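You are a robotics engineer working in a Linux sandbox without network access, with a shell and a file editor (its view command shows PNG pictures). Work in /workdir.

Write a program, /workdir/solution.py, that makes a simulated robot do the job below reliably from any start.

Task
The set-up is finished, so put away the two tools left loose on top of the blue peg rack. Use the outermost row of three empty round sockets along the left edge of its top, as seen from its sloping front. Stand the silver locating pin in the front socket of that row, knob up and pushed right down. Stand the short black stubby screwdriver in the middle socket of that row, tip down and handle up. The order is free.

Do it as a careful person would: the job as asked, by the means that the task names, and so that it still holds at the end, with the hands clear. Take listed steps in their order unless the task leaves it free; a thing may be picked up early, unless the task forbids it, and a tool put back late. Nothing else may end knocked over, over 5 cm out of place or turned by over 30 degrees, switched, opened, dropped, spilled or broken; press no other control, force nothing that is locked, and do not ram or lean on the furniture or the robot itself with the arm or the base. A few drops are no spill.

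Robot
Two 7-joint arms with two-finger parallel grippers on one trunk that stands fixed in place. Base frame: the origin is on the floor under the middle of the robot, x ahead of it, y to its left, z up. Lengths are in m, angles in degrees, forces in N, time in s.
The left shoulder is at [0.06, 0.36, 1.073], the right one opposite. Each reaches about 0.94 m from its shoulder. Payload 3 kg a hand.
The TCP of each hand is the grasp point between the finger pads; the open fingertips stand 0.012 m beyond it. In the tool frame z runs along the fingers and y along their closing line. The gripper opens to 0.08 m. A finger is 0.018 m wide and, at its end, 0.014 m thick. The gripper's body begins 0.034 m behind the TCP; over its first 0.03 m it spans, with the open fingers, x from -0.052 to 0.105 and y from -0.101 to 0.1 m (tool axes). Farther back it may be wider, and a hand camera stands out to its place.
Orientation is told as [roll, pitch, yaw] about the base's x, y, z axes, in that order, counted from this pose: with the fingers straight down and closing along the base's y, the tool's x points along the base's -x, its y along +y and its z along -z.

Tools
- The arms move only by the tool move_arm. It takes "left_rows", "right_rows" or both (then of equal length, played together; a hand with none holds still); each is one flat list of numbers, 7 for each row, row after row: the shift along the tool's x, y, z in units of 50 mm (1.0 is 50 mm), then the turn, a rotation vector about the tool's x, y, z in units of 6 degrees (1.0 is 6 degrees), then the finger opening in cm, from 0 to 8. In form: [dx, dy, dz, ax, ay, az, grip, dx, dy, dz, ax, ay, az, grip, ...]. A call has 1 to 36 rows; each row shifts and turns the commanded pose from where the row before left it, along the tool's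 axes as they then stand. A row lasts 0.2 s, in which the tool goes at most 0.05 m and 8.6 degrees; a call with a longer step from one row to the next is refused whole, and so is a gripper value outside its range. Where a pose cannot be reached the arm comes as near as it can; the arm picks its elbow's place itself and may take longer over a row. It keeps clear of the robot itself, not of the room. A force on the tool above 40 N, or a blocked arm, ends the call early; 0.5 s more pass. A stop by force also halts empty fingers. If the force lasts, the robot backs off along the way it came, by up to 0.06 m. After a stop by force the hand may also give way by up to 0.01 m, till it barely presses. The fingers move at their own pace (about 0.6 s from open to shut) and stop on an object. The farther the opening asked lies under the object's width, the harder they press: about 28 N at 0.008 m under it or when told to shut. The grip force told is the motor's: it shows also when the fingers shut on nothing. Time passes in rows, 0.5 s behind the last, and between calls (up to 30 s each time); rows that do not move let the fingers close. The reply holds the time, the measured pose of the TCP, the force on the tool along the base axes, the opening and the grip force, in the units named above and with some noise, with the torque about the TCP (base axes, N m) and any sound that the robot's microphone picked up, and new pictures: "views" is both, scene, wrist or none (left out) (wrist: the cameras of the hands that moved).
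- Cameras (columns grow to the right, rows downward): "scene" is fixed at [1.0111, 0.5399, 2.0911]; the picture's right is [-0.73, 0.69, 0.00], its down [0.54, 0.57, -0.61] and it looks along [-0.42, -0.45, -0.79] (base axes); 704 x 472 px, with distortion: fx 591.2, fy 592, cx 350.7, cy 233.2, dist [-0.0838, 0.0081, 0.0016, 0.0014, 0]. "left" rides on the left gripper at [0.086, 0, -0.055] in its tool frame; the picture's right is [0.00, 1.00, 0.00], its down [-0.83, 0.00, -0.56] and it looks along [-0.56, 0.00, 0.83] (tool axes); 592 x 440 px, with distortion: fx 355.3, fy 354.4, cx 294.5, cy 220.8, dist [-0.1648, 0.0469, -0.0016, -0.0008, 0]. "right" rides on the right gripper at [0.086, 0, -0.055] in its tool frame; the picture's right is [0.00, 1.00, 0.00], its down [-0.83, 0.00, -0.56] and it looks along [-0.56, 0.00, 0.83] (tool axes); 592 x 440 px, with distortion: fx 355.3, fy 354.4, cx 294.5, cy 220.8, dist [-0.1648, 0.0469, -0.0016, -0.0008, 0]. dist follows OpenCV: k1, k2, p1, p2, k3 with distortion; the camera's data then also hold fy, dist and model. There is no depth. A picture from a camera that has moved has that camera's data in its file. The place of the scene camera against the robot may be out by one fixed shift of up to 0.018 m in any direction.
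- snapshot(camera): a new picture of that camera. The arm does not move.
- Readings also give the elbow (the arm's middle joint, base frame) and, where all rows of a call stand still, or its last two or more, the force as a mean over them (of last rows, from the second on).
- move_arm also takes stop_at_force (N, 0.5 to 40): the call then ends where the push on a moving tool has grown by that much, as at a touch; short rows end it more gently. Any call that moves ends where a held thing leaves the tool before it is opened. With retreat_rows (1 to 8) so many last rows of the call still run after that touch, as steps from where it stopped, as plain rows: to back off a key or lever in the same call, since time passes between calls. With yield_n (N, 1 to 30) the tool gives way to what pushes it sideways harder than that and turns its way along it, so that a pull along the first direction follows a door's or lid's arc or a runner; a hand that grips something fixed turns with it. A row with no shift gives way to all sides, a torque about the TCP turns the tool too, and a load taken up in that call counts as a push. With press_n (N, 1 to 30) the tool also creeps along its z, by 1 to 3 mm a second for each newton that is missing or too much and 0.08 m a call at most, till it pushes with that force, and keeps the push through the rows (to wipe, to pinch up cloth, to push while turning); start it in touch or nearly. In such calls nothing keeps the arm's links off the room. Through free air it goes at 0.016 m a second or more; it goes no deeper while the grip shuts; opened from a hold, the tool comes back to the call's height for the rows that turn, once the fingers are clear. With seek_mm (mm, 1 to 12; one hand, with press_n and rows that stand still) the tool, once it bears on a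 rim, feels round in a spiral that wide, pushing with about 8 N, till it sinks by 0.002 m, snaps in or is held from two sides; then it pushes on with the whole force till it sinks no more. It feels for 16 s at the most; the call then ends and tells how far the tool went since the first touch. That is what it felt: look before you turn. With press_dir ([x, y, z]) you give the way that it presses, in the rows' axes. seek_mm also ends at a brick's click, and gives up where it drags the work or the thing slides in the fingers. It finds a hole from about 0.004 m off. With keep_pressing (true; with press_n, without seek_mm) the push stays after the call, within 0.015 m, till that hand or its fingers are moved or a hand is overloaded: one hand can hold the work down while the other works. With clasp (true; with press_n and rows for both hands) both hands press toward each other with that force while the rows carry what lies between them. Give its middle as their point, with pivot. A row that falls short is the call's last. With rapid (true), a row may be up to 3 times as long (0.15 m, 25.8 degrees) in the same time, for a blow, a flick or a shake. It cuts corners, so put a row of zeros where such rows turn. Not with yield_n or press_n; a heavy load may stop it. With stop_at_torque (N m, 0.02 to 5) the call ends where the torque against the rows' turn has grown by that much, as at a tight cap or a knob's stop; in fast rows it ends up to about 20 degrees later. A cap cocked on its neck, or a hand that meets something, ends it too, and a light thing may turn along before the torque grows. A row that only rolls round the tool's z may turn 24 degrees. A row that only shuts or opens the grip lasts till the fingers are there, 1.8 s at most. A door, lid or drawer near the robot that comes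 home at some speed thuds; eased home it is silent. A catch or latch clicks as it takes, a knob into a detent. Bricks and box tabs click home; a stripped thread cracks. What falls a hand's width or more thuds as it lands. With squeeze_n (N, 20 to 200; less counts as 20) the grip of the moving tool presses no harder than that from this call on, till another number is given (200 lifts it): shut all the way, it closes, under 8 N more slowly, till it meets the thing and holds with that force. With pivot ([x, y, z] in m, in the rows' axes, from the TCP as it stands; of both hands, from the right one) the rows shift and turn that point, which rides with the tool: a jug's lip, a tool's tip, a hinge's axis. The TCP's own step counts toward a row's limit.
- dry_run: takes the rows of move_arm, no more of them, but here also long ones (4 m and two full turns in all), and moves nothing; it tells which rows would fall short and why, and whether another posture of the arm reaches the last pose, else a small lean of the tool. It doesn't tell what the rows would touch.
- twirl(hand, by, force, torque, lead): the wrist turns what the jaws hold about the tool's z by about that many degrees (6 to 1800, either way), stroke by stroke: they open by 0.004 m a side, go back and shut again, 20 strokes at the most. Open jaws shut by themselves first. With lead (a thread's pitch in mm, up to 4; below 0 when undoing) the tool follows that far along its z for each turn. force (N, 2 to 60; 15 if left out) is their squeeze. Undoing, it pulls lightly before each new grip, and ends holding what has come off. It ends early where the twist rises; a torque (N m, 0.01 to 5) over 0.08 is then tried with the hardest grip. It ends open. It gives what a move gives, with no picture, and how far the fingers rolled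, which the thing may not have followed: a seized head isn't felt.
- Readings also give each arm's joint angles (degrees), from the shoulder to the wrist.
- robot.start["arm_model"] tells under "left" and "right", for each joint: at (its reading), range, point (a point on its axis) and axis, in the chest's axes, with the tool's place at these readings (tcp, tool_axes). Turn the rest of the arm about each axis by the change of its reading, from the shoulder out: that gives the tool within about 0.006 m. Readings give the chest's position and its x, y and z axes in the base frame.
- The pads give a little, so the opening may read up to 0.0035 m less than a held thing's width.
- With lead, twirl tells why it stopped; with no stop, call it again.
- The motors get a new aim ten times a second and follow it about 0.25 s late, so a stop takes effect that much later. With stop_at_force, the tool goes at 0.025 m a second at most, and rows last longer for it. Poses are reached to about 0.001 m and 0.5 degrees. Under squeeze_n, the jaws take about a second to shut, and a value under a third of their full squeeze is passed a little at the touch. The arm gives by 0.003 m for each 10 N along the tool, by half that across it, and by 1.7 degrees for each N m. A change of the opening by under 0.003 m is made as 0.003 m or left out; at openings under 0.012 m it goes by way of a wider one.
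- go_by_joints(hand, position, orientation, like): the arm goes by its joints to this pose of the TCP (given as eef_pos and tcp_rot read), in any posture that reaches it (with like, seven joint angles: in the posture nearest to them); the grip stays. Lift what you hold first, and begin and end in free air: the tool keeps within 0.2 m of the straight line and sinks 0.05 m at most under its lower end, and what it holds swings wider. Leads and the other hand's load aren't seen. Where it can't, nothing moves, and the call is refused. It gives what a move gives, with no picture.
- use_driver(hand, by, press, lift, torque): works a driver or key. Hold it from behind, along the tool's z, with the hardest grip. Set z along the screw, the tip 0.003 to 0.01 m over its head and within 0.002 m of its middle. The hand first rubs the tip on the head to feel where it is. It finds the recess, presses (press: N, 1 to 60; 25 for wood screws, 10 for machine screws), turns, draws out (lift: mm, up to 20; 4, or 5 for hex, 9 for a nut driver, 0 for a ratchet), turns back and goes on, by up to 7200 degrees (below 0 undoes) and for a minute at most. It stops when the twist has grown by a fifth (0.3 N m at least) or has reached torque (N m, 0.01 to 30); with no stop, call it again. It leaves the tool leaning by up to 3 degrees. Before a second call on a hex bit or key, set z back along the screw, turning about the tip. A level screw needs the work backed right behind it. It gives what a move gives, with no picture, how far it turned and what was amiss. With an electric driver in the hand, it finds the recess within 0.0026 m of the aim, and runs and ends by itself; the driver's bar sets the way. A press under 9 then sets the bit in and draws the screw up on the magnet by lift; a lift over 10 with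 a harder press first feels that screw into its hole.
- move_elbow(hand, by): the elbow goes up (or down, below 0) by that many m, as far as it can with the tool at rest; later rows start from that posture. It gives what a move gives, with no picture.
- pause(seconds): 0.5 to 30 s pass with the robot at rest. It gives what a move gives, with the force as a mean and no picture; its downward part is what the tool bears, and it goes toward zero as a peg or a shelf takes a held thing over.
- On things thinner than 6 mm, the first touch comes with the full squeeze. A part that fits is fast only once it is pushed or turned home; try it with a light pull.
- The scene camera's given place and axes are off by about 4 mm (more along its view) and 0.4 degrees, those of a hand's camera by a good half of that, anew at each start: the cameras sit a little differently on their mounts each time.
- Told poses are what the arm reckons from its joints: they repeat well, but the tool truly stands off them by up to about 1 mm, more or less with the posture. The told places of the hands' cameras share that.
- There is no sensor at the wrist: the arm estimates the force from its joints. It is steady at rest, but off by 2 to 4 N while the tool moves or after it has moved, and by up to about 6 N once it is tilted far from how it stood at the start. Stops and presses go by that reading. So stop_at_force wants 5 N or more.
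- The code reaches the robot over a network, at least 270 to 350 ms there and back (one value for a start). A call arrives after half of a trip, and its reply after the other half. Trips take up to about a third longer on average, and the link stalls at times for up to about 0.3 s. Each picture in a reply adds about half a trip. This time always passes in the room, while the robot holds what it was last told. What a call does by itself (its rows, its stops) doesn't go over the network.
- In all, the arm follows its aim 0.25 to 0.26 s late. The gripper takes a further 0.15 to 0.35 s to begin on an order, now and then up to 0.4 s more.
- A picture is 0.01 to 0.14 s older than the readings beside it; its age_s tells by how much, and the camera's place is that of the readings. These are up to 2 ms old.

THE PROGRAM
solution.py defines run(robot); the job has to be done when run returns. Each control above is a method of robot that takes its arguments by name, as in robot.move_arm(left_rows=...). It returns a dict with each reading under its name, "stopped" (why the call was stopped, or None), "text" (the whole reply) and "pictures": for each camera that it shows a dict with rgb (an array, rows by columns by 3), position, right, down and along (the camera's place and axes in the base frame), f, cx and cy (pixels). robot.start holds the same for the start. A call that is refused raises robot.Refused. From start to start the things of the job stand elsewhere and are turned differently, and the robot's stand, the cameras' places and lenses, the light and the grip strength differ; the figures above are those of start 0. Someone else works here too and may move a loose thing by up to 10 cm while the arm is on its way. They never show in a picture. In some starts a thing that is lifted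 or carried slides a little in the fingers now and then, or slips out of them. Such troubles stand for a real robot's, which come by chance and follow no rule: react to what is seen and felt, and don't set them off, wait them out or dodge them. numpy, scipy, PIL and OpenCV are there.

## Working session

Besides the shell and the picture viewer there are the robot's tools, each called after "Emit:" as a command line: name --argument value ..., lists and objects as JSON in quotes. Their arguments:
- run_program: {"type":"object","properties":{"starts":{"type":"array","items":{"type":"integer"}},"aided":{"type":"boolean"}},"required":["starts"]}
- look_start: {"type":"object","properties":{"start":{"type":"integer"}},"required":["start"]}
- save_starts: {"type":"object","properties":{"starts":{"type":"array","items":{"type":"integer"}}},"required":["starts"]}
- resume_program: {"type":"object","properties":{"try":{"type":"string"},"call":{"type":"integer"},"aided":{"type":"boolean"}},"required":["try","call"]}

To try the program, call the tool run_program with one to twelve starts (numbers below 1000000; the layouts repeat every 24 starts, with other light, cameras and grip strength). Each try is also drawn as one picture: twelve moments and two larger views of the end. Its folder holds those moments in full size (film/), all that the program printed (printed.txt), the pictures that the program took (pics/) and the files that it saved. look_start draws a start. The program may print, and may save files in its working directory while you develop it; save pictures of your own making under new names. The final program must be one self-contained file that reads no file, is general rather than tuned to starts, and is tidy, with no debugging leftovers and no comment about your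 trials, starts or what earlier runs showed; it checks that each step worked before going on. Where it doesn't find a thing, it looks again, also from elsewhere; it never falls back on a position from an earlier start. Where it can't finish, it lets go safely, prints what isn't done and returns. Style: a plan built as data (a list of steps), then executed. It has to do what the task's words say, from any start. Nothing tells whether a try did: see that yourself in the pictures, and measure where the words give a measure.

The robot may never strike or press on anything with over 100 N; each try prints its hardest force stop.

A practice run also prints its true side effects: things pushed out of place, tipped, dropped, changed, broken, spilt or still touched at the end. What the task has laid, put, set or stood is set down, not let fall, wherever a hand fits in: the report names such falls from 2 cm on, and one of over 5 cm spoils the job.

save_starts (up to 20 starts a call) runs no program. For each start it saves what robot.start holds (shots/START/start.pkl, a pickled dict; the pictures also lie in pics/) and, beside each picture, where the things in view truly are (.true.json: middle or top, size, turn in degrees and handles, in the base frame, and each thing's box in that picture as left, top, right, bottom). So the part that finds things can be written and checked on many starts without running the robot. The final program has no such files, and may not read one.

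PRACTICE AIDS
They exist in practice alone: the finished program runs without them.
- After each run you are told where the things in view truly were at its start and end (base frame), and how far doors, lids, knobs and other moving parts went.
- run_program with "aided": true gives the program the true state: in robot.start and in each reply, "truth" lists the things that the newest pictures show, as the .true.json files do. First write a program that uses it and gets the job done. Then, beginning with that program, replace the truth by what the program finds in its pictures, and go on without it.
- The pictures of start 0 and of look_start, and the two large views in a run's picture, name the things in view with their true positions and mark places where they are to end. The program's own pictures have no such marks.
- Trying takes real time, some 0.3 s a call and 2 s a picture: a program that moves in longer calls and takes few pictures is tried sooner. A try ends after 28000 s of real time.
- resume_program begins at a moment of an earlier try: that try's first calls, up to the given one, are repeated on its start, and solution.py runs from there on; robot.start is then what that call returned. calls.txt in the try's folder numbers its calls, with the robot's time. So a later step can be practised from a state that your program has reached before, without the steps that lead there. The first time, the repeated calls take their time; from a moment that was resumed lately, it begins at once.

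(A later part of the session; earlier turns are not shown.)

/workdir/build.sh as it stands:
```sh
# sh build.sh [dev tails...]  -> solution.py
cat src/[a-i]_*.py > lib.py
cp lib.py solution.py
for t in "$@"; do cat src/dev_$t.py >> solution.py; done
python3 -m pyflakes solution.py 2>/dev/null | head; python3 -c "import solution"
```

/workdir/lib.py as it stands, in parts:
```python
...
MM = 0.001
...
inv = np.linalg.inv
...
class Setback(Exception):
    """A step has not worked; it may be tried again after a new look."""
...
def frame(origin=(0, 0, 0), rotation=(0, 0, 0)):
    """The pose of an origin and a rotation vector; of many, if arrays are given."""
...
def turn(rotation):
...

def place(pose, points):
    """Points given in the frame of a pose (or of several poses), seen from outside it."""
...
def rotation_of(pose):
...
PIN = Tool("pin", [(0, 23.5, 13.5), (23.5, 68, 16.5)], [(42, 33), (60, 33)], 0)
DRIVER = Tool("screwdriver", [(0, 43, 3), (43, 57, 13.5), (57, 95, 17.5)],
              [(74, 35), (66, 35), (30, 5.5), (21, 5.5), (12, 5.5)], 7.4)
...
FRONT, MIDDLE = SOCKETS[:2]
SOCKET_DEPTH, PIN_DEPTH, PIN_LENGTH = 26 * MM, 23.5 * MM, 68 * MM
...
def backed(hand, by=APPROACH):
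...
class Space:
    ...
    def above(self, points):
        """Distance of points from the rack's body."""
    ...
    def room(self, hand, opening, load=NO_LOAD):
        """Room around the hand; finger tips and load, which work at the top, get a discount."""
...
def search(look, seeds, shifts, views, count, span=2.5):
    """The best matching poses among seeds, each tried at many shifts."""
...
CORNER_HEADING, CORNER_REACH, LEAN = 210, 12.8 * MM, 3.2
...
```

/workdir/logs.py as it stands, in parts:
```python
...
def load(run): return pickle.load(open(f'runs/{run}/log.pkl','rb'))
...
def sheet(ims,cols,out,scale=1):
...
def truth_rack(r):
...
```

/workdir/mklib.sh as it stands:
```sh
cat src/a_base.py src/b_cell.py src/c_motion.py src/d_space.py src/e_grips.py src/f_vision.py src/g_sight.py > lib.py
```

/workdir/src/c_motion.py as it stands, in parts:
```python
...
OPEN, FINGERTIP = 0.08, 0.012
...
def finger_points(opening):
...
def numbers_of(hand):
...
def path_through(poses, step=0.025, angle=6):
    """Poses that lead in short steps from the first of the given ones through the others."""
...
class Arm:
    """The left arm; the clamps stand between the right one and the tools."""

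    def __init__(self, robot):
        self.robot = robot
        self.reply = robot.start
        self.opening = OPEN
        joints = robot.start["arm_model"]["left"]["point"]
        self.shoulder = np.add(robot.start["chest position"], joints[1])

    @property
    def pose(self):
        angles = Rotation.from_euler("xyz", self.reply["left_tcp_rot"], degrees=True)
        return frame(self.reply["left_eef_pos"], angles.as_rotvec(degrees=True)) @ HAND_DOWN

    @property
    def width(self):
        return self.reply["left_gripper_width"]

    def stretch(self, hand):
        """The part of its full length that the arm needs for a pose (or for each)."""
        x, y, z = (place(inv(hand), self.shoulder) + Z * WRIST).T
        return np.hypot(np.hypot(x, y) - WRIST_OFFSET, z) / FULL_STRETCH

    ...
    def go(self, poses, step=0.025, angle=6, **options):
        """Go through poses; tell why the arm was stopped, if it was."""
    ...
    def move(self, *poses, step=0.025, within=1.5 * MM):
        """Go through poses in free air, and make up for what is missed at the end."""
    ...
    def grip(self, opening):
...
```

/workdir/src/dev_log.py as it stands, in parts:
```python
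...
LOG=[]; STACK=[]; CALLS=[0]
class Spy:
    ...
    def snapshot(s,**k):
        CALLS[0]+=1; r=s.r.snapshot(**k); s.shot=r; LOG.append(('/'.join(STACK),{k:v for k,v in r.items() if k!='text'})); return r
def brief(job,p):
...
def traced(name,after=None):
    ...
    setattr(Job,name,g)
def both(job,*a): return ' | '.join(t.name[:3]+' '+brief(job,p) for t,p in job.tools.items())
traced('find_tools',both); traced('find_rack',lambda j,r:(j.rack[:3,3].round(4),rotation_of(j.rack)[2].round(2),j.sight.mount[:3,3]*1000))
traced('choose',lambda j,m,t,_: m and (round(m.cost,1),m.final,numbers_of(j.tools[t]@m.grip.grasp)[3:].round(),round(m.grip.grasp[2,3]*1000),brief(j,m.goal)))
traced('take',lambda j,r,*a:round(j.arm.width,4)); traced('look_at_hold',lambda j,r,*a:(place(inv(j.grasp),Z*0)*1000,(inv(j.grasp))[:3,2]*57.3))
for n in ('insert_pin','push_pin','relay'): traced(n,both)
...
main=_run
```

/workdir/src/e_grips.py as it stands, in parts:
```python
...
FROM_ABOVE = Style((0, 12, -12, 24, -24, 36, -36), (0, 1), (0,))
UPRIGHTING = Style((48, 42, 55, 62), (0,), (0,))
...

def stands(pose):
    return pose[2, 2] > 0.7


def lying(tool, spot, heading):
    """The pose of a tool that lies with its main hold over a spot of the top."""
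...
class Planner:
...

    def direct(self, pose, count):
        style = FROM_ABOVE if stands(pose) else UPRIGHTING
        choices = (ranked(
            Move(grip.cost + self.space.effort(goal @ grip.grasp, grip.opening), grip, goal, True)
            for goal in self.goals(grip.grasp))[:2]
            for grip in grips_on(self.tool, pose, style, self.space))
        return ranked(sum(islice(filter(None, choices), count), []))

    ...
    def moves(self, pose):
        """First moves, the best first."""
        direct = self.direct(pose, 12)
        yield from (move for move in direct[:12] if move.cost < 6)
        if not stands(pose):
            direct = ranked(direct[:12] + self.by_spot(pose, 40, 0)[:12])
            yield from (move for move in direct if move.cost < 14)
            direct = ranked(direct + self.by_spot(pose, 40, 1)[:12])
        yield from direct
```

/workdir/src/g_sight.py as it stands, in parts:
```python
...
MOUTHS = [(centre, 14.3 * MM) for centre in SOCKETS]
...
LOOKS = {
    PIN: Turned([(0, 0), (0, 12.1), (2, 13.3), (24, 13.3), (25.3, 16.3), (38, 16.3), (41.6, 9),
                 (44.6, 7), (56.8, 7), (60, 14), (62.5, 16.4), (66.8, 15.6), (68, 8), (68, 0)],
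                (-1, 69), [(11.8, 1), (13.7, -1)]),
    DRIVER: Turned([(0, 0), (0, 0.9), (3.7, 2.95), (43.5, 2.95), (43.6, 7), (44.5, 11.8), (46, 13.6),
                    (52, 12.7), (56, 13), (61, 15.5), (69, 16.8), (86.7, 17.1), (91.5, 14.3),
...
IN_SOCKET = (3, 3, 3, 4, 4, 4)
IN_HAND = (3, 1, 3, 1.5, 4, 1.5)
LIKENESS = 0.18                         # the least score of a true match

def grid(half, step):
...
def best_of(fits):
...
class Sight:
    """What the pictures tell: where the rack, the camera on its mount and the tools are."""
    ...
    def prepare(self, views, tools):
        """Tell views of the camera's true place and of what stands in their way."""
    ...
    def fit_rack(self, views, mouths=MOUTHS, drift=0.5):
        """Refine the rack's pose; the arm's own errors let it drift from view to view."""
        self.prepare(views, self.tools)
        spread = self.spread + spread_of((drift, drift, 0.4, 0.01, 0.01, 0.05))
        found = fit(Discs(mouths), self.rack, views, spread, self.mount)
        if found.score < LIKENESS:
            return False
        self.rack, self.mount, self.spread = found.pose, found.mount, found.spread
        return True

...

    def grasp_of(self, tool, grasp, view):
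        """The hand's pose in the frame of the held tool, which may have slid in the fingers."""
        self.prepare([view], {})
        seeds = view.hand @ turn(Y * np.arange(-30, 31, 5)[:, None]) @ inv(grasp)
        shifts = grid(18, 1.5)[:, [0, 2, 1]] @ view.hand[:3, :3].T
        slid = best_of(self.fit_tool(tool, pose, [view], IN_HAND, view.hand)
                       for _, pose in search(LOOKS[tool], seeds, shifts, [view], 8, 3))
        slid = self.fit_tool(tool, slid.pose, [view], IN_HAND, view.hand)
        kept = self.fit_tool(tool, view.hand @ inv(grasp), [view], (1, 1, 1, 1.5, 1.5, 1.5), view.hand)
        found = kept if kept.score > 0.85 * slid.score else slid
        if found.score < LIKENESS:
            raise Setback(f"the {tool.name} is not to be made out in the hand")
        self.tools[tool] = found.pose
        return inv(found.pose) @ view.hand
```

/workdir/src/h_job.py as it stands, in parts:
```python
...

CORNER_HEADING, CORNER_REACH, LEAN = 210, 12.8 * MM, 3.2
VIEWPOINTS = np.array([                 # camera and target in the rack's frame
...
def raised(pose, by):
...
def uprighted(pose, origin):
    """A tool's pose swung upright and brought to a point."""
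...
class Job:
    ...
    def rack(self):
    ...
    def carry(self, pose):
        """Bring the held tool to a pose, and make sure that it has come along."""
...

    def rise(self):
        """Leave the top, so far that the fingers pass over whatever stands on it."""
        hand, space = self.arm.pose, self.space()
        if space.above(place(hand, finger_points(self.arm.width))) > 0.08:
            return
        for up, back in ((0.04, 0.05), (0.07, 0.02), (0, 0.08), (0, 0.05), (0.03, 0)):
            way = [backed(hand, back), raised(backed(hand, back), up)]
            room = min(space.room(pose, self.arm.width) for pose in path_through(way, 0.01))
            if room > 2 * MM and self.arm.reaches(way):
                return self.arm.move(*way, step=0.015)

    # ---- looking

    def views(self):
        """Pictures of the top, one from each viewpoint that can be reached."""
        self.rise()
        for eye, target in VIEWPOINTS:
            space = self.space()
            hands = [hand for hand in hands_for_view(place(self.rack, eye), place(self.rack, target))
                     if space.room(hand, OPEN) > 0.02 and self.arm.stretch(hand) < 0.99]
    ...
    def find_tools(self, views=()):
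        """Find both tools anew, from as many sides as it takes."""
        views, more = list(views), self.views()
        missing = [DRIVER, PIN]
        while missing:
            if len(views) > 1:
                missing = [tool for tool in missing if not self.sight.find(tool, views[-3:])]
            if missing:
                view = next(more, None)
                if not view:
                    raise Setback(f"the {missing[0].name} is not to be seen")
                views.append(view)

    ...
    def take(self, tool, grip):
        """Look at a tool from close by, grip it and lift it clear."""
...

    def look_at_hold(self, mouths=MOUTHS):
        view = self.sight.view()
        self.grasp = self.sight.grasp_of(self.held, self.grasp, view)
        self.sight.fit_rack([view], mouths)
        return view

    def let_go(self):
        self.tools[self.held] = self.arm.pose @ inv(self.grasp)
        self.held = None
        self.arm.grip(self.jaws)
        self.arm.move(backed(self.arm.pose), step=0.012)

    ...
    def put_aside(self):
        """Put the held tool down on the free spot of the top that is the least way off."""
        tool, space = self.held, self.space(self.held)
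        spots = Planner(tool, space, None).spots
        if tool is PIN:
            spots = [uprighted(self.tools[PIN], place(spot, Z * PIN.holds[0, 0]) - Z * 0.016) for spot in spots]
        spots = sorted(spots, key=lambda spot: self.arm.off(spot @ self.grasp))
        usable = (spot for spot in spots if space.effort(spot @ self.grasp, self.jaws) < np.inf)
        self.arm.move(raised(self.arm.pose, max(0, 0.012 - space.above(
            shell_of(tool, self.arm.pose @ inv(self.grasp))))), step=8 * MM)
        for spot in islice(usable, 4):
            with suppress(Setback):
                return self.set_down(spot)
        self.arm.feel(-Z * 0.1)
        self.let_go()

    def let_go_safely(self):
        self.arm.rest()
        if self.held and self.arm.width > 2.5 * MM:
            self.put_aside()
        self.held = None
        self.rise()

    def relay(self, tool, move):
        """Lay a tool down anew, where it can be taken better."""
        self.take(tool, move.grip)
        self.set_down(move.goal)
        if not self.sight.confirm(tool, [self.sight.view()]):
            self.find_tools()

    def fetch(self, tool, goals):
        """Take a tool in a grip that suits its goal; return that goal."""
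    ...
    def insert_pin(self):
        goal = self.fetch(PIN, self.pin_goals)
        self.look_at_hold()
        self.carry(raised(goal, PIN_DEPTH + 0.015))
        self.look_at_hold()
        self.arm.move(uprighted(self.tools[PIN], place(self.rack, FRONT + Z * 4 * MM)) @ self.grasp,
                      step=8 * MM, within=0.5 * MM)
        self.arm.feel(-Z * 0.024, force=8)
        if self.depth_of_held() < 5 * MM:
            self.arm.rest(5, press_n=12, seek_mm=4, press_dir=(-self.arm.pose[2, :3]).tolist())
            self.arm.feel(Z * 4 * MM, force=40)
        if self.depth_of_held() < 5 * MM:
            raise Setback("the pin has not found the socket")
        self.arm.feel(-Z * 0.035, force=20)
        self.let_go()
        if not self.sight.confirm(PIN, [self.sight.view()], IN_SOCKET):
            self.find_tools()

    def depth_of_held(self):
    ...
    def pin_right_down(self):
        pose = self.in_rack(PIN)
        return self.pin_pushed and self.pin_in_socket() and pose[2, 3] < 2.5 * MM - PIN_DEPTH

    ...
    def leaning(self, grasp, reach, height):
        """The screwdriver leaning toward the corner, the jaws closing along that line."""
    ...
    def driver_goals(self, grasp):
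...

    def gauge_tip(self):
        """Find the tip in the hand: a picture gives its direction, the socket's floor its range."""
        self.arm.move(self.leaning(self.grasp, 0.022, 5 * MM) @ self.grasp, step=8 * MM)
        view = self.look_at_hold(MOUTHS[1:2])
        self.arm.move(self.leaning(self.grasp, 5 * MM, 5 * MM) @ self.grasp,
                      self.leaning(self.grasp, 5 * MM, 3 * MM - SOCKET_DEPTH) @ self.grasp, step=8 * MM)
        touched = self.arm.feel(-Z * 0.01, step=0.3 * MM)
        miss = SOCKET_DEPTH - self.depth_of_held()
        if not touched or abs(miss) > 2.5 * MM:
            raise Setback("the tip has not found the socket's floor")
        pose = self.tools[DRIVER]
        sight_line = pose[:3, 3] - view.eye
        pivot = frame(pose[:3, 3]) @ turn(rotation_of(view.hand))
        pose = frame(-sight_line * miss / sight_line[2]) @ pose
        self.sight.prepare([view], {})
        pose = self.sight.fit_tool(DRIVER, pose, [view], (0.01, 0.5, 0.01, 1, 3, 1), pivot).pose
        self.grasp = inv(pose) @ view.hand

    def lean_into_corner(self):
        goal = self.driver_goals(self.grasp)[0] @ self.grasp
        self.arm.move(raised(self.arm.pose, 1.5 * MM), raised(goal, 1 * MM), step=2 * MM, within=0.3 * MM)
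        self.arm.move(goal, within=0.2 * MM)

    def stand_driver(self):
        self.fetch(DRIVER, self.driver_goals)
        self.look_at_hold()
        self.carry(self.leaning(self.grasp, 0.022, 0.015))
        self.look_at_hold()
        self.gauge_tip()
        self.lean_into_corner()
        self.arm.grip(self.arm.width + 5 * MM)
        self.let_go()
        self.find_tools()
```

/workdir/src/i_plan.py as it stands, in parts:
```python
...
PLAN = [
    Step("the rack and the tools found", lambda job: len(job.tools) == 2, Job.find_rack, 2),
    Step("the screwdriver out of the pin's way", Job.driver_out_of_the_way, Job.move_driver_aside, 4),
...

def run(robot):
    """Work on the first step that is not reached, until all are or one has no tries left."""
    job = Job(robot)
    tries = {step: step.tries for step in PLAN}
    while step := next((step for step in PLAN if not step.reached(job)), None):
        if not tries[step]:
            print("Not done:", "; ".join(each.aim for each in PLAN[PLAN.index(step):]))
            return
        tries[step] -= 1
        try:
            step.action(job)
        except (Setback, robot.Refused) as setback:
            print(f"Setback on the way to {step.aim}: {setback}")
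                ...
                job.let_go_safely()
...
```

Emit:
run_program --starts '[38]' --aided true

```text
start 38: the program ran to its end; ended at 800 s after 384 calls; force stops 0; side effects: none; picture: runs/028_start38/film.png
truly, at the start (base frame, m): aluminium locating pin middle [0.704, 0.181, 1.084], turned -168.0 degrees; front end socket top [0.601, 0.15, 1.024], turned -90.0 degrees; stubby screwdriver middle [0.761, 0.069, 1.066], turned 87.0 degrees; centre end socket top [0.701, 0.15, 1.024], turned -90.0 degrees; black tube clamp screw middle [0.459, -0.066, 1.33], turned to 0.0 degrees (shut -540.0, open 4680.0); black tube clamp screw middle [0.474, -0.145, 1.334], turned to 0.0 degrees (shut -360.0, open 4860.0); black tube clamp screw middle [0.467, -0.255, 1.331], turned to 0.0 degrees (shut -630.0, open 4590.0); black tube clamp head middle [0.467, -0.073, 1.194], turned to -0.0 degrees (shut -166.0, open 174.0); black tube clamp head middle [0.478, -0.148, 1.197], turned to -0.0 degrees (shut -169.0, open 171.0); black tube clamp pad middle [0.47, -0.075, 1.154], slid to 0.0 (shut -0.007, open 0.053); black tube clamp pad middle [0.48, -0.149, 1.158], slid to 0.0 (shut -0.005, open 0.054); black tube clamp head middle [0.472, -0.254, 1.196], turned to 0.0 degrees (shut -170.0, open 170.0); black tube clamp screw middle [0.468, -0.341, 1.329], turned to 0.0 degrees (shut -810.0, open 4410.0); black tube clamp arm middle [0.594, -0.051, 1.201], slid to 0.0 (shut -0.083, open 0.087); black tube clamp arm middle [0.607, -0.15, 1.201], slid to 0.0 (shut -0.073, open 0.097); black tube clamp pad middle [0.474, -0.254, 1.155], slid to 0.0 (shut -0.008, open 0.052)
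truly, at the end (base frame, m): aluminium locating pin middle [0.601, 0.15, 1.06], turned -168.0 degrees; front end socket top [0.601, 0.15, 1.024], turned -90.0 degrees; stubby screwdriver middle [0.685, 0.148, 1.071], turned 42.0 degrees; centre end socket top [0.701, 0.15, 1.024], turned -90.0 degrees; black tube clamp screw middle [0.459, -0.066, 1.33], turned to 0.0 degrees (shut -540.0, open 4680.0); black tube clamp screw middle [0.474, -0.145, 1.334], turned to 0.0 degrees (shut -360.0, open 4860.0); locking bolt head middle [0.701, 0.05, 1.097], turned to -0.0 degrees (shut 0.0, open 360.0); locking bolt middle [0.701, 0.05, 1.051], turned -60.0 degrees; locking bolt head middle [0.601, 0.05, 1.097], turned to -0.0 degrees (shut 0.0, open 360.0); locking bolt middle [0.601, 0.05, 1.051], turned -60.0 degrees; black tube clamp screw middle [0.467, -0.255, 1.331], turned to 0.0 degrees (shut -630.0, open 4590.0); black tube clamp head middle [0.467, -0.073, 1.194], turned to -0.0 degrees (shut -166.0, open 174.0); locking bolt head middle [0.701, -0.05, 1.097], turned to -0.0 degrees (shut 0.0, open 360.0); black tube clamp head middle [0.478, -0.148, 1.197], turned to -0.0 degrees (shut -169.0, open 171.0); locking bolt middle [0.701, -0.05, 1.051], turned -60.0 degrees; black tube clamp pad middle [0.73, -0.061, 1.154], slid to 0.0 (shut -0.012, open 0.046)
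truly, parts that move: black tube clamp screw turns from -540 (shut) to 4680 (open) degrees: 0 at the start, 0 to 0 on the way, 0 at the end; black tube clamp screw turns from -360 (shut) to 4860 (open) degrees: 0 at the start, 0 to 0 on the way, 0 at the end; black tube clamp screw turns from -630 (shut) to 4590 (open) degrees: 0 at the start, 0 to 0 on the way, 0 at the end; black tube clamp head turns from -166 (shut) to 174 (open) degrees: -0 at the start, -0 to -0 on the way, -0 at the end; black tube clamp head turns from -169 (shut) to 171 (open) degrees: -0 at the start, -0 to -0 on the way, -0 at the end; black tube clamp pad slides from -7 (shut) to 53 (open) mm: 0 at the start, 0 to 0 on the way, 0 at the end; black tube clamp pad slides from -5 (shut) to 54 (open) mm: 0 at the start, 0 to 0 on the way, 0 at the end; black tube clamp head turns from -170 (shut) to 170 (open) degrees: 0 at the start, 0 to 0 on the way, 0 at the end
TRIAL {'e': 0, 'd': 0, 'lean': 3.2} T[ 10.8  -0.3 -25.5] rim[12.3 -0.1] lean[3.2 0.3] F [9.7 1.4 3.3] held [12.  -0.1][ 3.9 -1.1] ajar [12.3 -0. ][ 3.4 -1.5] 2 [12.3 -0.1][ 3.4 -0.4] 30 [12.3 -0.1][ 3.3 -0.5] 30 [12.3 -0.1][ 3.3 -0.6] 30 [12.2 -0.1][ 3.4 -0.5]
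TRIAL {'e': 0.6, 'd': 0, 'lean': 3.2} T[ 10.7   0.3 -24.9] rim[12.4  0.2] lean[ 3.7 -0.2] F [14.7  2.2  3.7] held [13.   0.3][ 2.6 -2.5] ajar [12.4  0.4][ 5.6 -1.9] 4 [12.4  0.2][ 3.8 -0.5]
SETBACK the screwdriver is not to be made out in the hand
TRIAL {'e': 0, 'd': -0.5, 'lean': 3.2} T[ 10.1  -0.1 -25.9] rim[11.7 -0.2] lean[ 3.5 -0.1] F [11.6  1.7  2.6] held [12.7 -0.1][ 1.9 -2.8] ajar [12.5 -0. ][5.3 3.7] 4 [12.4 -0. ][5.3 4.3]
TRIAL {'e': 0, 'd': 0.5, 'lean': 3.2} T[ 11.3   0.1 -25.8] rim[12.7  0.2] lean[3.2 0.1] F [16.7  4.2  3.8] held [12.7  0.2][ 3.5 -1.6] ajar [12.8  0.2][ 3.4 -1.5] 4 [12.7  0.2][ 3.4 -1.2]
TRIAL {'e': 0, 'd': 0, 'lean': 2.4} T[ 11.   -0.3 -25.9] rim[12.2 -0.3] lean[2.7 0.1] F [12.6  2.2  4.7] held [12.4 -0.3][ 2.5 -0.4] ajar [12.6 -0.3][ 2.7 -0.9] 4 [12.6 -0.3][ 2.6 -0.8]
TRIAL {'e': 0, 'd': 0, 'lean': 4} T[ 10.5  -0.5 -25.8] rim[12.3 -0.4] lean[4.  0.3] F [10.1  0.   1.9] held [12.7 -0.4][ 3.9 -0.2] ajar [12.7 -0.3][ 4.2 -0. ] 4 [12.8 -0.4][ 4.1 -0.3]
TRIAL {'e': 0, 'd': 0, 'lean': 4.8} T[ 10.3  -0.2 -25.8] rim[12.5 -0.1] lean[4.8 0.1] F [6.1 2.2 3.3] held [13.5 -0.1][3.3 0.6] ajar [13.4 -0.1][5.9 1.2] 2 [11.3 -0.1][ 7.3 -1.6] 20 [13.5 -0.1][5.9 0.4]
TRIAL {'e': 1.2, 'd': 0, 'lean': 3.2} T[ 11.1   1.4 -25.9] rim[12.5  1.2] lean[ 3.1 -0.4] F [6.5 5.2 1.5] held [12.   1.2][ 3.6 -0.2] ajar [12.   1.2][ 4.1 -0.6] 4 [12.   1.2][ 4.  -0.6]
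TRIAL {'e': -1.2, 'd': 0, 'lean': 3.2} T[ 11.2  -0.8 -26.1] rim[12.6 -0.8] lean[ 3.2 -0.2] F [9.8 1.1 0. ] held [11.9 -0.8][4.2 0.6] ajar [12.  -0.8][4.1 0.4] 4 [11.9 -0.8][4.2 0.6]
TRIAL {'e': 0, 'd': -1, 'lean': 3.2} T[ 10.2  -0.  -26.2] rim[11.6  0.1] lean[3.2 0.4] F [2.3 1.4 1.5] held [10.6  0.1][4.6 1.3] ajar [11.9  0.1][5.5 2.1] 4 FELL [-16. -28.  16.]
   lies [97.3 18.9  5.8] tilt 81.7 to 256
TRIAL {'e': 0, 'd': 1, 'lean': 3.2} T[ 10.9  -1.2 -25.1] rim[12.5 -1.1] lean[3.5 0.1] F [24.6  7.4  4.3] held [11.9 -1. ][ 4.5 -1.1] ajar [13.6 -1.1][ 3.8 -7.2] 4 [12.5 -1. ][ 6.  -5.6]
```

```bash
cd /workdir
cat > t.py <<'E'
from logs import *
L=load('028_start38')
idx=[i for i,(t,r) in enumerate(L) if t=='gauge_tip/look_at_hold']
print([(i,t) for i,(t,r) in enumerate(L)][10:45])
sel=idx[:2]+[idx[1]+5]+idx[2:4]+[idx[2]+3]+idx[-2:]+[idx[-1]+3]
print(sel,[round(L[i][1]['left_gripper_width'],4) for i in sel])
sheet([L[i][1]['pictures']['left']['rgb'][30:,110:480] for i in sel],5,'m.png',0.85)
E
python3 t.py
```

```text
[(10, 'look_at_hold'), (11, 'look_at_hold'), (12, 'gauge_tip/look_at_hold'), (13, ''), (14, ''), (15, ''), (16, ''), (17, ''), (18, ''), (19, 'look_at_hold'), (20, 'gauge_tip/look_at_hold'), (21, ''), (22, ''), (23, ''), (24, 'look_at_hold'), (25, 'find_tools'), (26, 'find_tools'), (27, 'relay/take'), (28, 'relay'), (29, 'take'), (30, 'look_at_hold'), (31, 'look_at_hold'), (32, 'gauge_tip/look_at_hold'), (33, ''), (34, ''), (35, ''), (36, 'look_at_hold'), (37, 'gauge_tip/look_at_hold'), (38, ''), (39, ''), (40, ''), (41, 'look_at_hold'), (42, 'gauge_tip/look_at_hold'), (43, ''), (44, '')]Traceback (most recent call last):
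  File "/workdir/t.py", line 6, in <module>
    print(sel,[round(L[i][1]['left_gripper_width'],4) for i in sel])
                     ~~~~~~~^^^^^^^^^^^^^^^^^^^^^^
KeyError: 'left_gripper_width'
```

View /workdir/m.png

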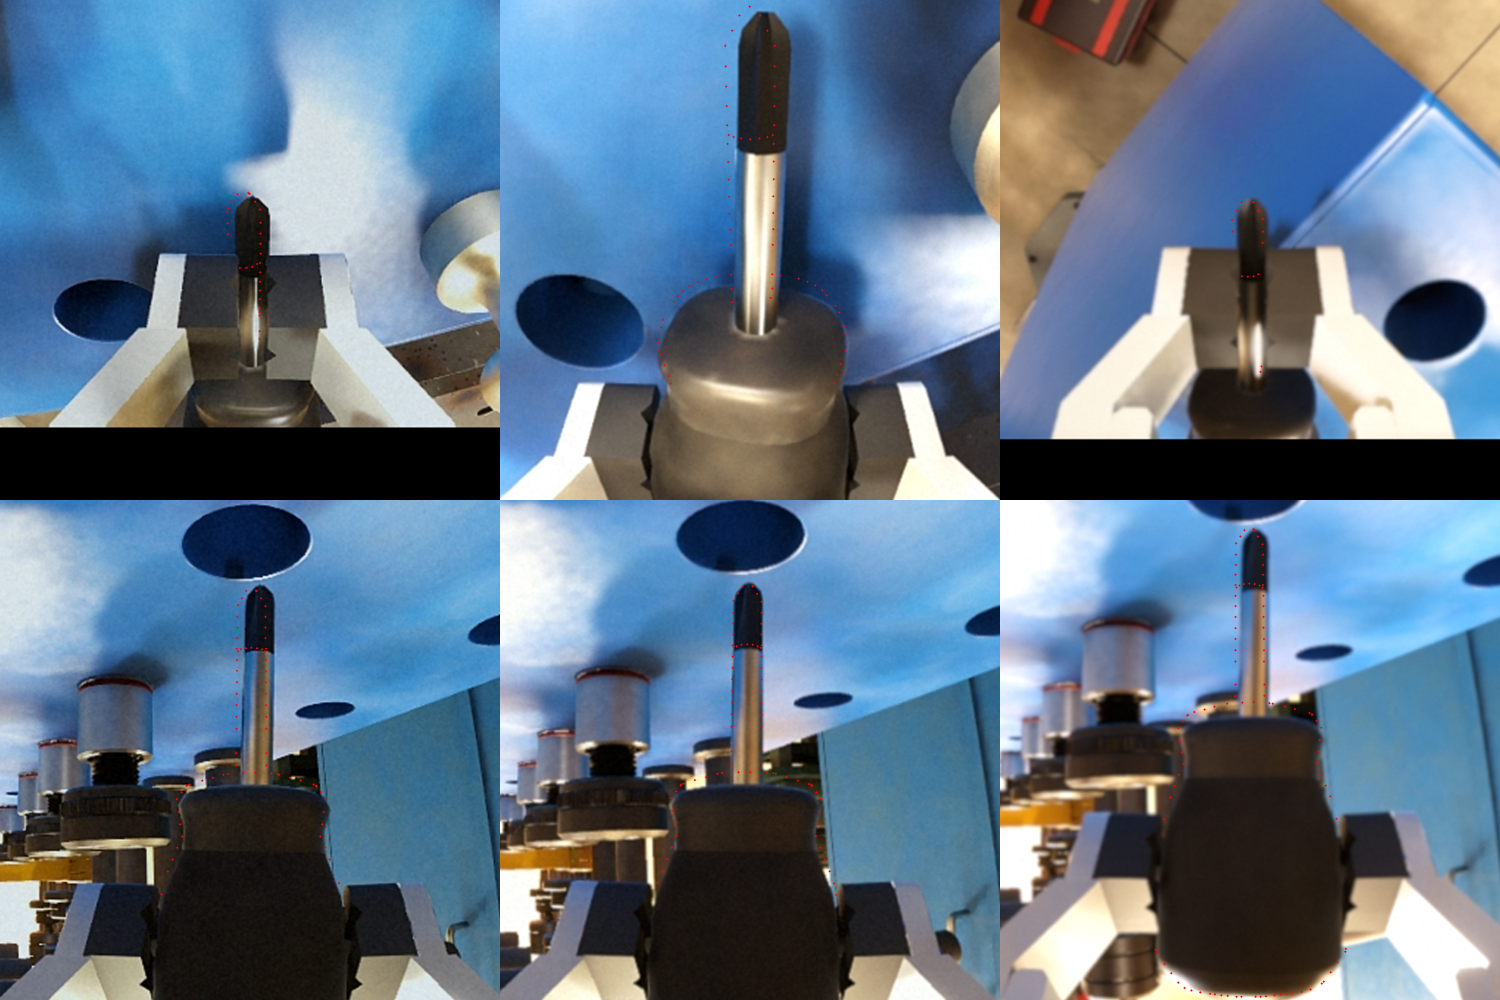

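```bash
cd /workdir; sed -i "s/LOG.append(('\/'.join(STACK),{k:v for k,v in r.items() if k!='text'}))/LOG.append(('\/'.join(STACK),{k:v for k,v in {**getattr(s,'last',s.start),**r}.items() if k!='text'}))/" src/dev_log.py; grep -c "getattr(s,'last'" src/dev_log.py
sed -i '/left_gripper_width/d' t.py; python3 t.py >/dev/null && echo ok
```

```text
1
ok
```

View /workdir/m.png

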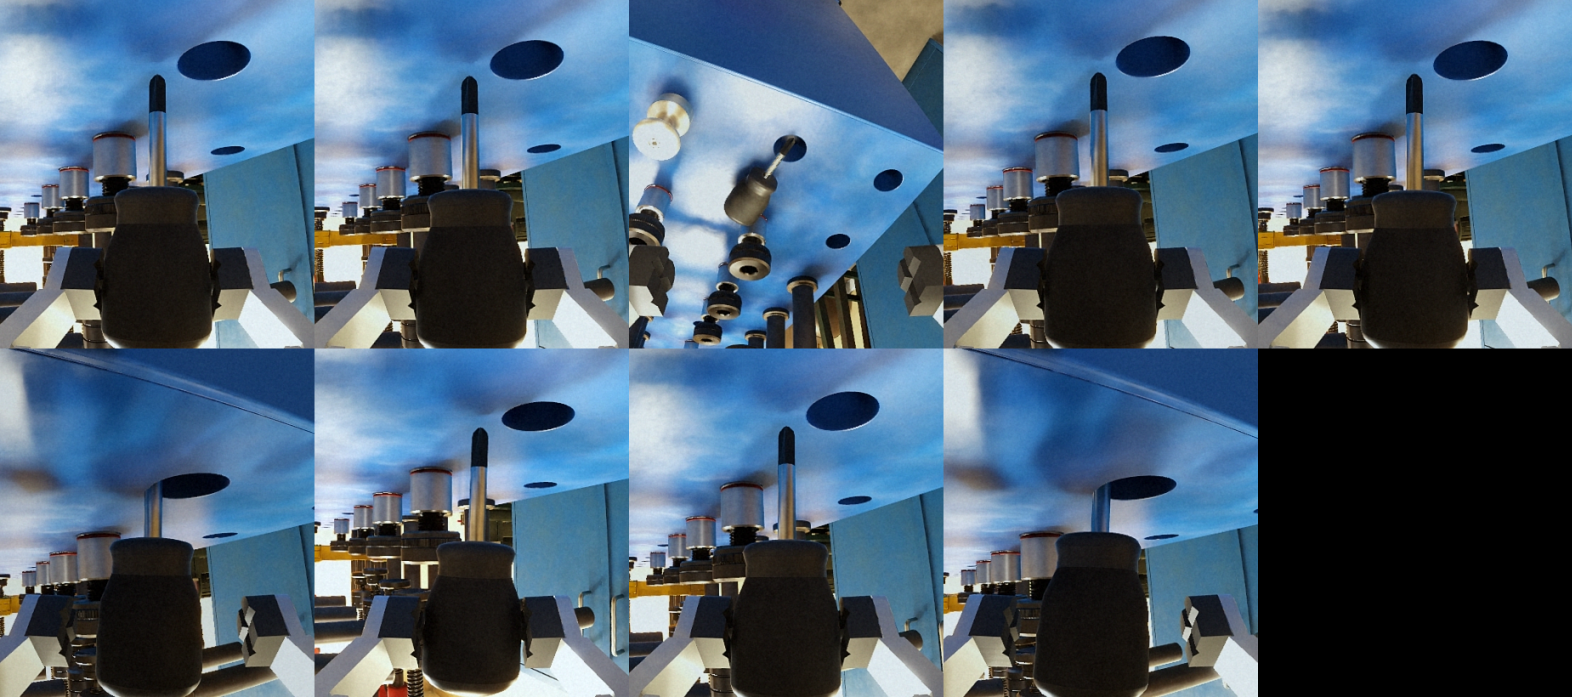

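```bash
cd /workdir; python3 - <<'E'
def sub(path,old,new):
    s=open(path).read(); assert s.count(old)==1,(path,old,s.count(old)); open(path,'w').write(s.replace(old,new))
def between(path,a,b,new):
    s=open(path).read(); i=s.index(a); j=s.index(b,i) if b else len(s); open(path,'w').write(s[:i]+new+s[j:])
g='src/g_sight.py'; h='src/h_job.py'
sub(g,"IN_HAND = (3, 1, 3, 1.5, 4, 1.5)\n","SLID, JUST_GRIPPED, HELD_FAST = (3, 1, 3, 1.5, 4, 1.5), (1, 1, 1, 1.5, 1, 1.5), (0.6, 0.5, 0.6, 0.5, 0.3, 0.5)\n")
sub(g,"(drift, drift, 0.4, 0.01","(drift, drift, 0.2, 0.01")
between(g,"    def grasp_of",None,'''    def grasp_of(self, tool, grasp, view, slack):
        """The hand's pose in the frame of the held tool, which may have slid in the fingers."""
        self.prepare([view], {})
        seeds = view.hand @ turn(Y * np.arange(-30, 31, 5)[:, None]) @ inv(grasp)
        shifts = grid(18, 1.5)[:, [0, 2, 1]] @ view.hand[:3, :3].T
        slid = best_of(self.fit_tool(tool, pose, [view], SLID, view.hand)
                       for _, pose in search(LOOKS[tool], seeds, shifts, [view], 8, 3))
        slid = self.fit_tool(tool, slid.pose, [view], SLID, view.hand)
        kept = self.fit_tool(tool, view.hand @ inv(grasp), [view], slack, view.hand)
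        found = kept if kept.score > 0.75 * slid.score else slid
        if found.score < 0.7 * LIKENESS:
            raise Setback(f"the {tool.name} is not to be made out in the hand")
        self.tools[tool] = found.pose
        return inv(found.pose) @ view.hand
''')
sub('src/c_motion.py','''    def stretch(self, hand):''','''    @property
    def force(self):
        return np.array(self.reply["left_ft_force"])

    def stretch(self, hand):''')
between(h,"    def rise(self):","    # ---- looking",'''    def rise(self):
        """Leave the top, so far that the fingers pass over whatever stands on it."""
        hand, opening, space = self.arm.pose, self.arm.width, self.space()
        if space.above(place(hand, finger_points(opening))) > 0.08:
            return
        ways = [[backed(hand, back), raised(backed(hand, back), up)]
                for back, up in ((0.05, 0.04), (0.02, 0.07), (0.08, 0), (0.05, 0), (0, 0.04))]
        ways.sort(key=lambda way: -min(4 * MM, *(space.room(pose, opening) for pose in path_through(way, 0.01))))
        for way in islice(filter(self.arm.reaches, ways), 1):
            self.arm.move(*way, step=0.015)

''')
sub(h,'''                if not view:
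                    raise''','''                if not view:
                    self.tools.pop(missing[0], None)
                    raise''')
between(h,"    def look_at_hold","    def let_go(",'''    def look_at_hold(self, slack=HELD_FAST, mouths=MOUTHS):
        view = self.sight.view()
        self.grasp = self.sight.grasp_of(self.held, self.grasp, view, slack)
        self.sight.fit_rack([view], mouths)
        return view

''')
sub(h,"uprighted(self.tools[PIN], place(spot,","uprighted(self.arm.pose @ inv(self.grasp), place(spot,")
sub(h,'''            self.put_aside()
        self.held = None
''','''            self.put_aside()
        self.tools.pop(self.held, None)
        self.held = None
''')
sub(h,'''                self.take(tool, move.grip)
                return move.goal''','''                self.take(tool, move.grip)
                self.look_at_hold(JUST_GRIPPED)
                return move.goal''')
sub(h,'''        goal = self.fetch(PIN, self.pin_goals)
        self.look_at_hold()
''','''        goal = self.fetch(PIN, self.pin_goals)
''')
sub(h,"pose[2, 3] < 2.5 * MM - PIN_DEPTH","pose[2, 3] < 4 * MM - PIN_DEPTH")
between(h,"    def gauge_tip",None,'''    def gauge_tip(self):
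        """Find the tip in the hand: a picture gives its direction, the socket's floor its range."""
        self.arm.move(self.leaning(self.grasp, 0.022, 5 * MM) @ self.grasp, step=8 * MM)
        view = self.look_at_hold(mouths=MOUTHS[1:2])
        self.arm.move(self.leaning(self.grasp, 5 * MM, 5 * MM) @ self.grasp,
                      self.leaning(self.grasp, 5 * MM, 3 * MM - SOCKET_DEPTH) @ self.grasp, step=8 * MM)
        touched = self.arm.feel(-Z * 0.01, step=0.3 * MM)
        too_high = SOCKET_DEPTH - self.depth_of_held()
        if not touched or abs(too_high) > 2.5 * MM:
            raise Setback("the tip has not found the socket's floor")
        pose = self.tools[DRIVER]
        sight_line = pose[:3, 3] - view.eye
        self.grasp = inv(frame(-sight_line * too_high / sight_line[2]) @ pose) @ view.hand

    def lean_into_corner(self):
        """Bring the tip close to the corner, then move on until the shaft bears on the rim."""
        toward = (self.rack @ turn(Z * CORNER_HEADING))[:3, 0]
        short = frame(-toward * 1.5 * MM) @ self.driver_goals(self.grasp)[0] @ self.grasp
        self.arm.move(raised(self.arm.pose, 1.5 * MM), raised(short, MM), raised(short, 0.2 * MM),
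                      step=2 * MM, within=0.3 * MM)
        free = self.arm.force
        for step in (2, 0.5, 0.5, 0.5, 0.5, 0.5):
            self.arm.go([frame(toward * step * MM) @ self.arm.pose], MM)
            if (free - self.arm.force) @ toward > 6:
                return
        raise Setback("the shaft has not met the socket's wall")

    def stand_driver(self):
        self.fetch(DRIVER, self.driver_goals)
        self.carry(self.leaning(self.grasp, 0.022, 0.015))
        self.look_at_hold()
        self.gauge_tip()
        self.lean_into_corner()
        self.arm.grip(self.arm.width + 5 * MM)
        self.let_go()
        self.find_tools()
''')
sub(h,"210, 12.8 * MM, 3.2","210, 12.4 * MM, 2.7")
e='src/e_grips.py'
sub(e,'''def stands(pose):
    return pose[2, 2] > 0.7


''','')
sub(e,'''    def direct(self, pose, count):
        style = FROM_ABOVE if stands(pose) else UPRIGHTING
''','''    def upright(self, pose):
        return self.tool is PIN and pose[2, 2] > 0.7

    def direct(self, pose, count):
        style = FROM_ABOVE if self.upright(pose) else UPRIGHTING
''')
sub(e,"        if not stands(pose):","        if not self.upright(pose):")
sub('src/i_plan.py',"Job.find_rack, 2","Job.find_rack, 3")
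d='src/dev_log.py'
between(d,"traced('take'","PLAN=[",'''SC=[]
_ft=Sight.fit_tool
def fit_tool(s,*a,**k): f=_ft(s,*a,**k); SC.append(round(f.score,2)); return f
Sight.fit_tool=fit_tool
def hold(j,*a):
    g=inv(j.grasp); return f"{(g[:3,3]*1000).round(1)} pitch {np.degrees(np.arctan2(-g[0,2],-g[2,2])):.1f} roll {g[1,2]*57.3:.1f} slid/kept {SC[-2]}/{SC[-1]}"
def corner(job,*a):
    l=inv(job.rack@frame(MIDDLE,Z*CORNER_HEADING))@job.arm.pose@inv(job.grasp)
    return f"T{(l[:3,3]*1000).round(1)} rim{(place(l,Z*.026)[:2]*1000).round(1)} lean{(l[:2,2]*57.3).round(1)} F{job.arm.force.round(1)}"
traced('take',lambda j,r,*a:f"w {j.arm.width:.4f} score {max(SC[-2:])}"); traced('look_at_hold',hold); traced('gauge_tip',hold); traced('lean_into_corner',corner)
traced('depth_of_held',lambda j,r:round(r*1000,1)); traced('push_pin',lambda j,r:f"{j.pin_pushed} felt {j.felt:.1f} "+brief(j,j.tools[PIN])+f" {max(SC[-2:])}")
traced('insert_pin',lambda j,r:brief(j,j.tools[PIN])+f" {max(SC[-2:])}"); traced('relay',lambda j,r,*a:brief(j,j.tools[DRIVER]))
for n in ('stand_driver','put_aside','move_driver_aside'): traced(n)
_feel=Arm.feel
def feel(arm,shift,force=7,**k):
    r=_feel(arm,shift,force,**k)
    if force==31: Job.felt=(1.05+PIN_LENGTH-place(arm.pose,Z*FINGERTIP)[2])*1000
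    return r
Arm.feel=feel
_find=Sight.find
def find(s,tool,views):
    n=len(SC); r=_find(s,tool,views); FOUND.append(f"{tool.name[:3]}{len(views)}:{max(SC[n:])}{'' if r else '?'}"); return r
Sight.find=find
''')
sub(d,"LOG=[];","FOUND=[]; LOG=[];")
sub(d,"for t,p in job.tools.items())","for t,p in job.tools.items())+' '+' '.join(FOUND.pop(0) for _ in FOUND[:])")
sub(d,"(j.rack[:3,3].round(4),rotation_of(j.rack)[2].round(2),j.sight.mount[:3,3]*1000)","f'{(j.rack[:3,3]*1000).round(1)} mount {(j.sight.mount[:3,3]*1000).round(1)}'")
sub(d,"m and (round(m.cost,1),m.final,numbers_of(j.tools[t]@m.grip.grasp)[3:].round(),round(m.grip.grasp[2,3]*1000),brief(j,m.goal))","m and f'{m.cost:.1f} {m.final} {numbers_of(j.tools[t]@m.grip.grasp)[3:].round()} hold {m.grip.grasp[2,3]*1000:.0f} '+('' if m.final else brief(j,m.goal))")
sub(d,'''def run(robot):
    try: main(Spy(robot))
    finally: pickle.dump(LOG,open('log.pkl','wb'))''','''def run(robot):
    import contextlib,io,sys,traceback
    out=io.StringIO()
    try:
        with contextlib.redirect_stdout(out):
            try: main(Spy(robot))
            except Exception: print(traceback.format_exc())
    finally:
        pickle.dump(LOG,open('log.pkl','wb')); open('trace.txt','w').write(out.getvalue())
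        print(''.join(l for l in out.getvalue().splitlines(True) if not l.startswith('[')))''')
E
sh build.sh log
```

```text
(no output)
```

Emit:
run_program --starts '[4]' --aided true

```text
start 4: the program ran to its end; ended at 332 s after 166 calls; force stops 0; side effects: none; picture: runs/029_start4/film.png
truly, at the start (base frame, m): aluminium locating pin middle [0.646, 0.205, 1.084], turned 153.0 degrees; front end socket top [0.601, 0.2, 1.024], turned -90.0 degrees; stubby screwdriver middle [0.744, 0.19, 1.066], turned 38.0 degrees; centre end socket top [0.701, 0.2, 1.024], turned -90.0 degrees; black tube clamp screw middle [0.474, -0.095, 1.334], turned to 0.0 degrees (shut -360.0, open 4860.0); black tube clamp screw middle [0.459, -0.016, 1.33], turned to 0.0 degrees (shut -540.0, open 4680.0); black tube clamp screw middle [0.467, -0.205, 1.331], turned to 0.0 degrees (shut -630.0, open 4590.0); black tube clamp head middle [0.478, -0.098, 1.197], turned to -0.0 degrees (shut -169.0, open 171.0); black tube clamp head middle [0.467, -0.023, 1.194], turned to -0.0 degrees (shut -166.0, open 174.0); black tube clamp screw middle [0.468, -0.291, 1.329], turned to 0.0 degrees (shut -810.0, open 4410.0); black tube clamp head middle [0.472, -0.204, 1.196], turned to 0.0 degrees (shut -170.0, open 170.0); black tube clamp pad middle [0.48, -0.099, 1.158], slid to 0.0 (shut -0.005, open 0.054); black tube clamp pad middle [0.47, -0.025, 1.154], slid to 0.0 (shut -0.007, open 0.053); black tube clamp pad middle [0.474, -0.204, 1.155], slid to 0.0 (shut -0.008, open 0.052); black tube clamp arm middle [0.607, -0.1, 1.201], slid to 0.0 (shut -0.073, open 0.097); black tube clamp arm middle [0.594, -0.001, 1.201], slid to 0.0 (shut -0.083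, open 0.087)
truly, at the end (base frame, m): aluminium locating pin middle [0.601, 0.2, 1.06], turned 155.0 degrees; front end socket top [0.601, 0.2, 1.024], turned -90.0 degrees; stubby screwdriver middle [0.687, 0.195, 1.072], turned 88.0 degrees; centre end socket top [0.701, 0.2, 1.024], turned -90.0 degrees; black tube clamp screw middle [0.474, -0.095, 1.334], turned to 0.0 degrees (shut -360.0, open 4860.0); black tube clamp screw middle [0.459, -0.016, 1.33], turned to 0.0 degrees (shut -540.0, open 4680.0); black tube clamp screw middle [0.467, -0.205, 1.331], turned to 0.0 degrees (shut -630.0, open 4590.0); locking bolt head middle [0.601, 0.1, 1.097], turned to -0.0 degrees (shut 0.0, open 360.0); locking bolt head middle [0.701, 0.1, 1.097], turned to -0.0 degrees (shut 0.0, open 360.0); black tube clamp arm middle [0.594, -0.001, 1.201], slid to 0.0 (shut -0.083, open 0.087); locking bolt middle [0.601, 0.1, 1.051], turned -60.0 degrees; black tube clamp middle [0.596, -0.001, 1.124], turned -80.0 degrees; black tube clamp head middle [0.478, -0.098, 1.197], turned to -0.0 degrees (shut -169.0, open 171.0); locking bolt middle [0.701, 0.1, 1.051], turned -60.0 degrees; black tube clamp head middle [0.467, -0.023, 1.194], turned to -0.0 degrees (shut -166.0, open 174.0); black tube clamp screw middle [0.468, -0.291, 1.329], turned to 0.0 degrees (shut -810.0, open 4410.0)
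truly, parts that move: black tube clamp screw turns from -360 (shut) to 4860 (open) degrees: 0 at the start, 0 to 0 on the way, 0 at the end; black tube clamp screw turns from -540 (shut) to 4680 (open) degrees: 0 at the start, 0 to 0 on the way, 0 at the end; black tube clamp screw turns from -630 (shut) to 4590 (open) degrees: 0 at the start, 0 to 0 on the way, 0 at the end; black tube clamp head turns from -169 (shut) to 171 (open) degrees: -0 at the start, -0 to -0 on the way, -0 at the end; black tube clamp head turns from -166 (shut) to 174 (open) degrees: -0 at the start, -0 to -0 on the way, -0 at the end; black tube clamp screw turns from -810 (shut) to 4410 (open) degrees: 0 at the start, 0 to 0 on the way, 0 at the end; black tube clamp head turns from -170 (shut) to 170 (open) degrees: 0 at the start, 0 to 0 on the way, 0 at the end; black tube clamp pad slides from -5 (shut) to 54 (open) mm: 0 at the start, 0 to 0 on the way, 0 at the end
Setback on the way to the pin stood in the front socket: the pin has not found the socket
Setback on the way to the screwdriver stood in the middle socket: the shaft has not met the socket's wall
Done: the pin and the screwdriver stand in their sockets.
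```

```bash
cd /workdir; cat runs/029_start4/trace.txt; cat > tr.py <<'E'
# python3 tr.py run i j k ... : truth at these pictures and a sheet
import sys; from logs import *
L=load(sys.argv[1]); ix=[int(a) for a in sys.argv[2:]]; o=truth_rack(L[0][1])[:3,3] if any(t['name']=='front end socket' for t in L[0][1]['truth']) else 0
for i in ix:
    t,r=L[i]; print(i,t,round(r['left_gripper_width'],4),[(q['name'][:3],((np.array(q['centre'])-o)*1000).round().tolist(),q['tilt'],q['yaw']) for q in r.get('truth',[]) if 'locating' in q['name'] or 'stubby' in q['name']])
sheet([L[i][1]['pictures']['left']['rgb'] for i in ix],min(3,len(ix)),'m.png',0.75)
E
```

```text
[4 p2] find_tools scr [181.3  18.1   6.6] tilt 82.5 to 217 | pin [44.7  5.5  0.2] tilt 0.7 to 303 scr2:0.47 pin2:0.39
[4 p2] find_rack [ 601.   200.1 1047.9] mount [-1.2 -0.6 -1.7]
[4 p2] choose 0.0 True [  1.   0. -60.] hold 42 
[11 p3] take w 0.0317 score 0.42
[12 p4] look_at_hold [-0.1  0.2 42.5] pitch -0.9 roll 0.1 slid/kept 0.44/0.44
[14 p5] look_at_hold [14.5  2.3 50. ] pitch 3.4 roll -0.9 slid/kept 0.14/0.03
[19 p5] depth_of_held -2.8
[21 p5] depth_of_held -2.5
Setback on the way to the pin stood in the front socket: the pin has not found the socket
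[32 p7] find_tools scr [181.2  17.8   6.7] tilt 82.3 to 217 | pin [ 50.5 -18.1   0.3] tilt 0.8 to 319 scr2:0.47 pin2:0.38
[32 p7] choose 0.0 True [  1.   1. -38.] hold 42 
[39 p8] take w 0.0317 score 0.44
[40 p9] look_at_hold [ 0.1  0.4 42.6] pitch -0.5 roll -0.2 slid/kept 0.42/0.42
[42 p10] look_at_hold [-0.3 -0.  42.6] pitch -0.5 roll -0.0 slid/kept 0.4/0.4
[45 p10] depth_of_held 3.2
[47 p10] depth_of_held 9.1
[51 p11] insert_pin [ -0.9   1.2 -23.8] tilt 3.1 to 306 0.28
[58 p12] push_pin True felt 23.6 [ -0.8  -0.1 -23.6] tilt 1.1 to 335 0.28
[58 p12] choose 3.2 False [ 0. -0. 37.] hold 74 [ 33.3 -41.6   6.5] tilt 82.6 to 60
[65 p13] take w 0.0355 score 0.35
[70 p14] relay [ 35.5 -39.6   8. ] tilt 82.7 to 59
[70 p14] choose 0.3 True [-35.  21.  60.] hold 74 
[77 p15] take w 0.0355 score 0.4
[78 p16] look_at_hold [49.5  0.3 56.6] pitch 41.9 roll -0.1 slid/kept 0.33/0.33
[80 p17] look_at_hold [49.1  0.6 56.5] pitch 42.0 roll 0.1 slid/kept 0.26/0.24
[82 p18] look_at_hold [49.   0.6 56.7] pitch 42.0 roll 0.0 slid/kept 0.27/0.26
[84 p18] depth_of_held 26.2
[84 p18] gauge_tip [49.1  0.6 56.3] pitch 42.0 roll 0.0 slid/kept 0.27/0.26
Setback on the way to the screwdriver stood in the middle socket: the shaft has not met the socket's wall
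[107 p20] find_tools scr [219.   48.7   6.9] tilt 83.1 to 200 | pin [ -0.    0.  -23.2] tilt 0.4 to 283 scr2:0.36 pin2:0.29
[107 p20] choose 0.9 True [  12.  -33. -160.] hold 74 
[114 p21] take w 0.0351 score 0.39
[115 p22] look_at_hold [54.  -1.5 52.2] pitch 47.8 roll 1.5 slid/kept 0.36/0.36
[117 p23] look_at_hold [53.3 -2.1 52.6] pitch 47.9 roll 2.0 slid/kept 0.29/0.26
[119 p24] look_at_hold [53.4 -2.  52.8] pitch 48.0 roll 2.0 slid/kept 0.29/0.26
[121 p24] depth_of_held 25.9
[121 p24] gauge_tip [53.3 -2.  53. ] pitch 48.0 roll 2.0 slid/kept 0.29/0.26
[129 p24] lean_into_corner T[ 10.8  -0.2 -26.1] rim[12.2 -0.1] lean[3.2 0.2] F[ 8.  -1.  -0.3]
[138 p26] find_tools scr [ 88.9  -4.1 -25.6] tilt 4.7 to 233 | pin [ -0.2   0.8 -23.5] tilt 0.7 to 288 scr2:0.41 pin2:0.32
Done: the pin and the screwdriver stand in their sockets.
```

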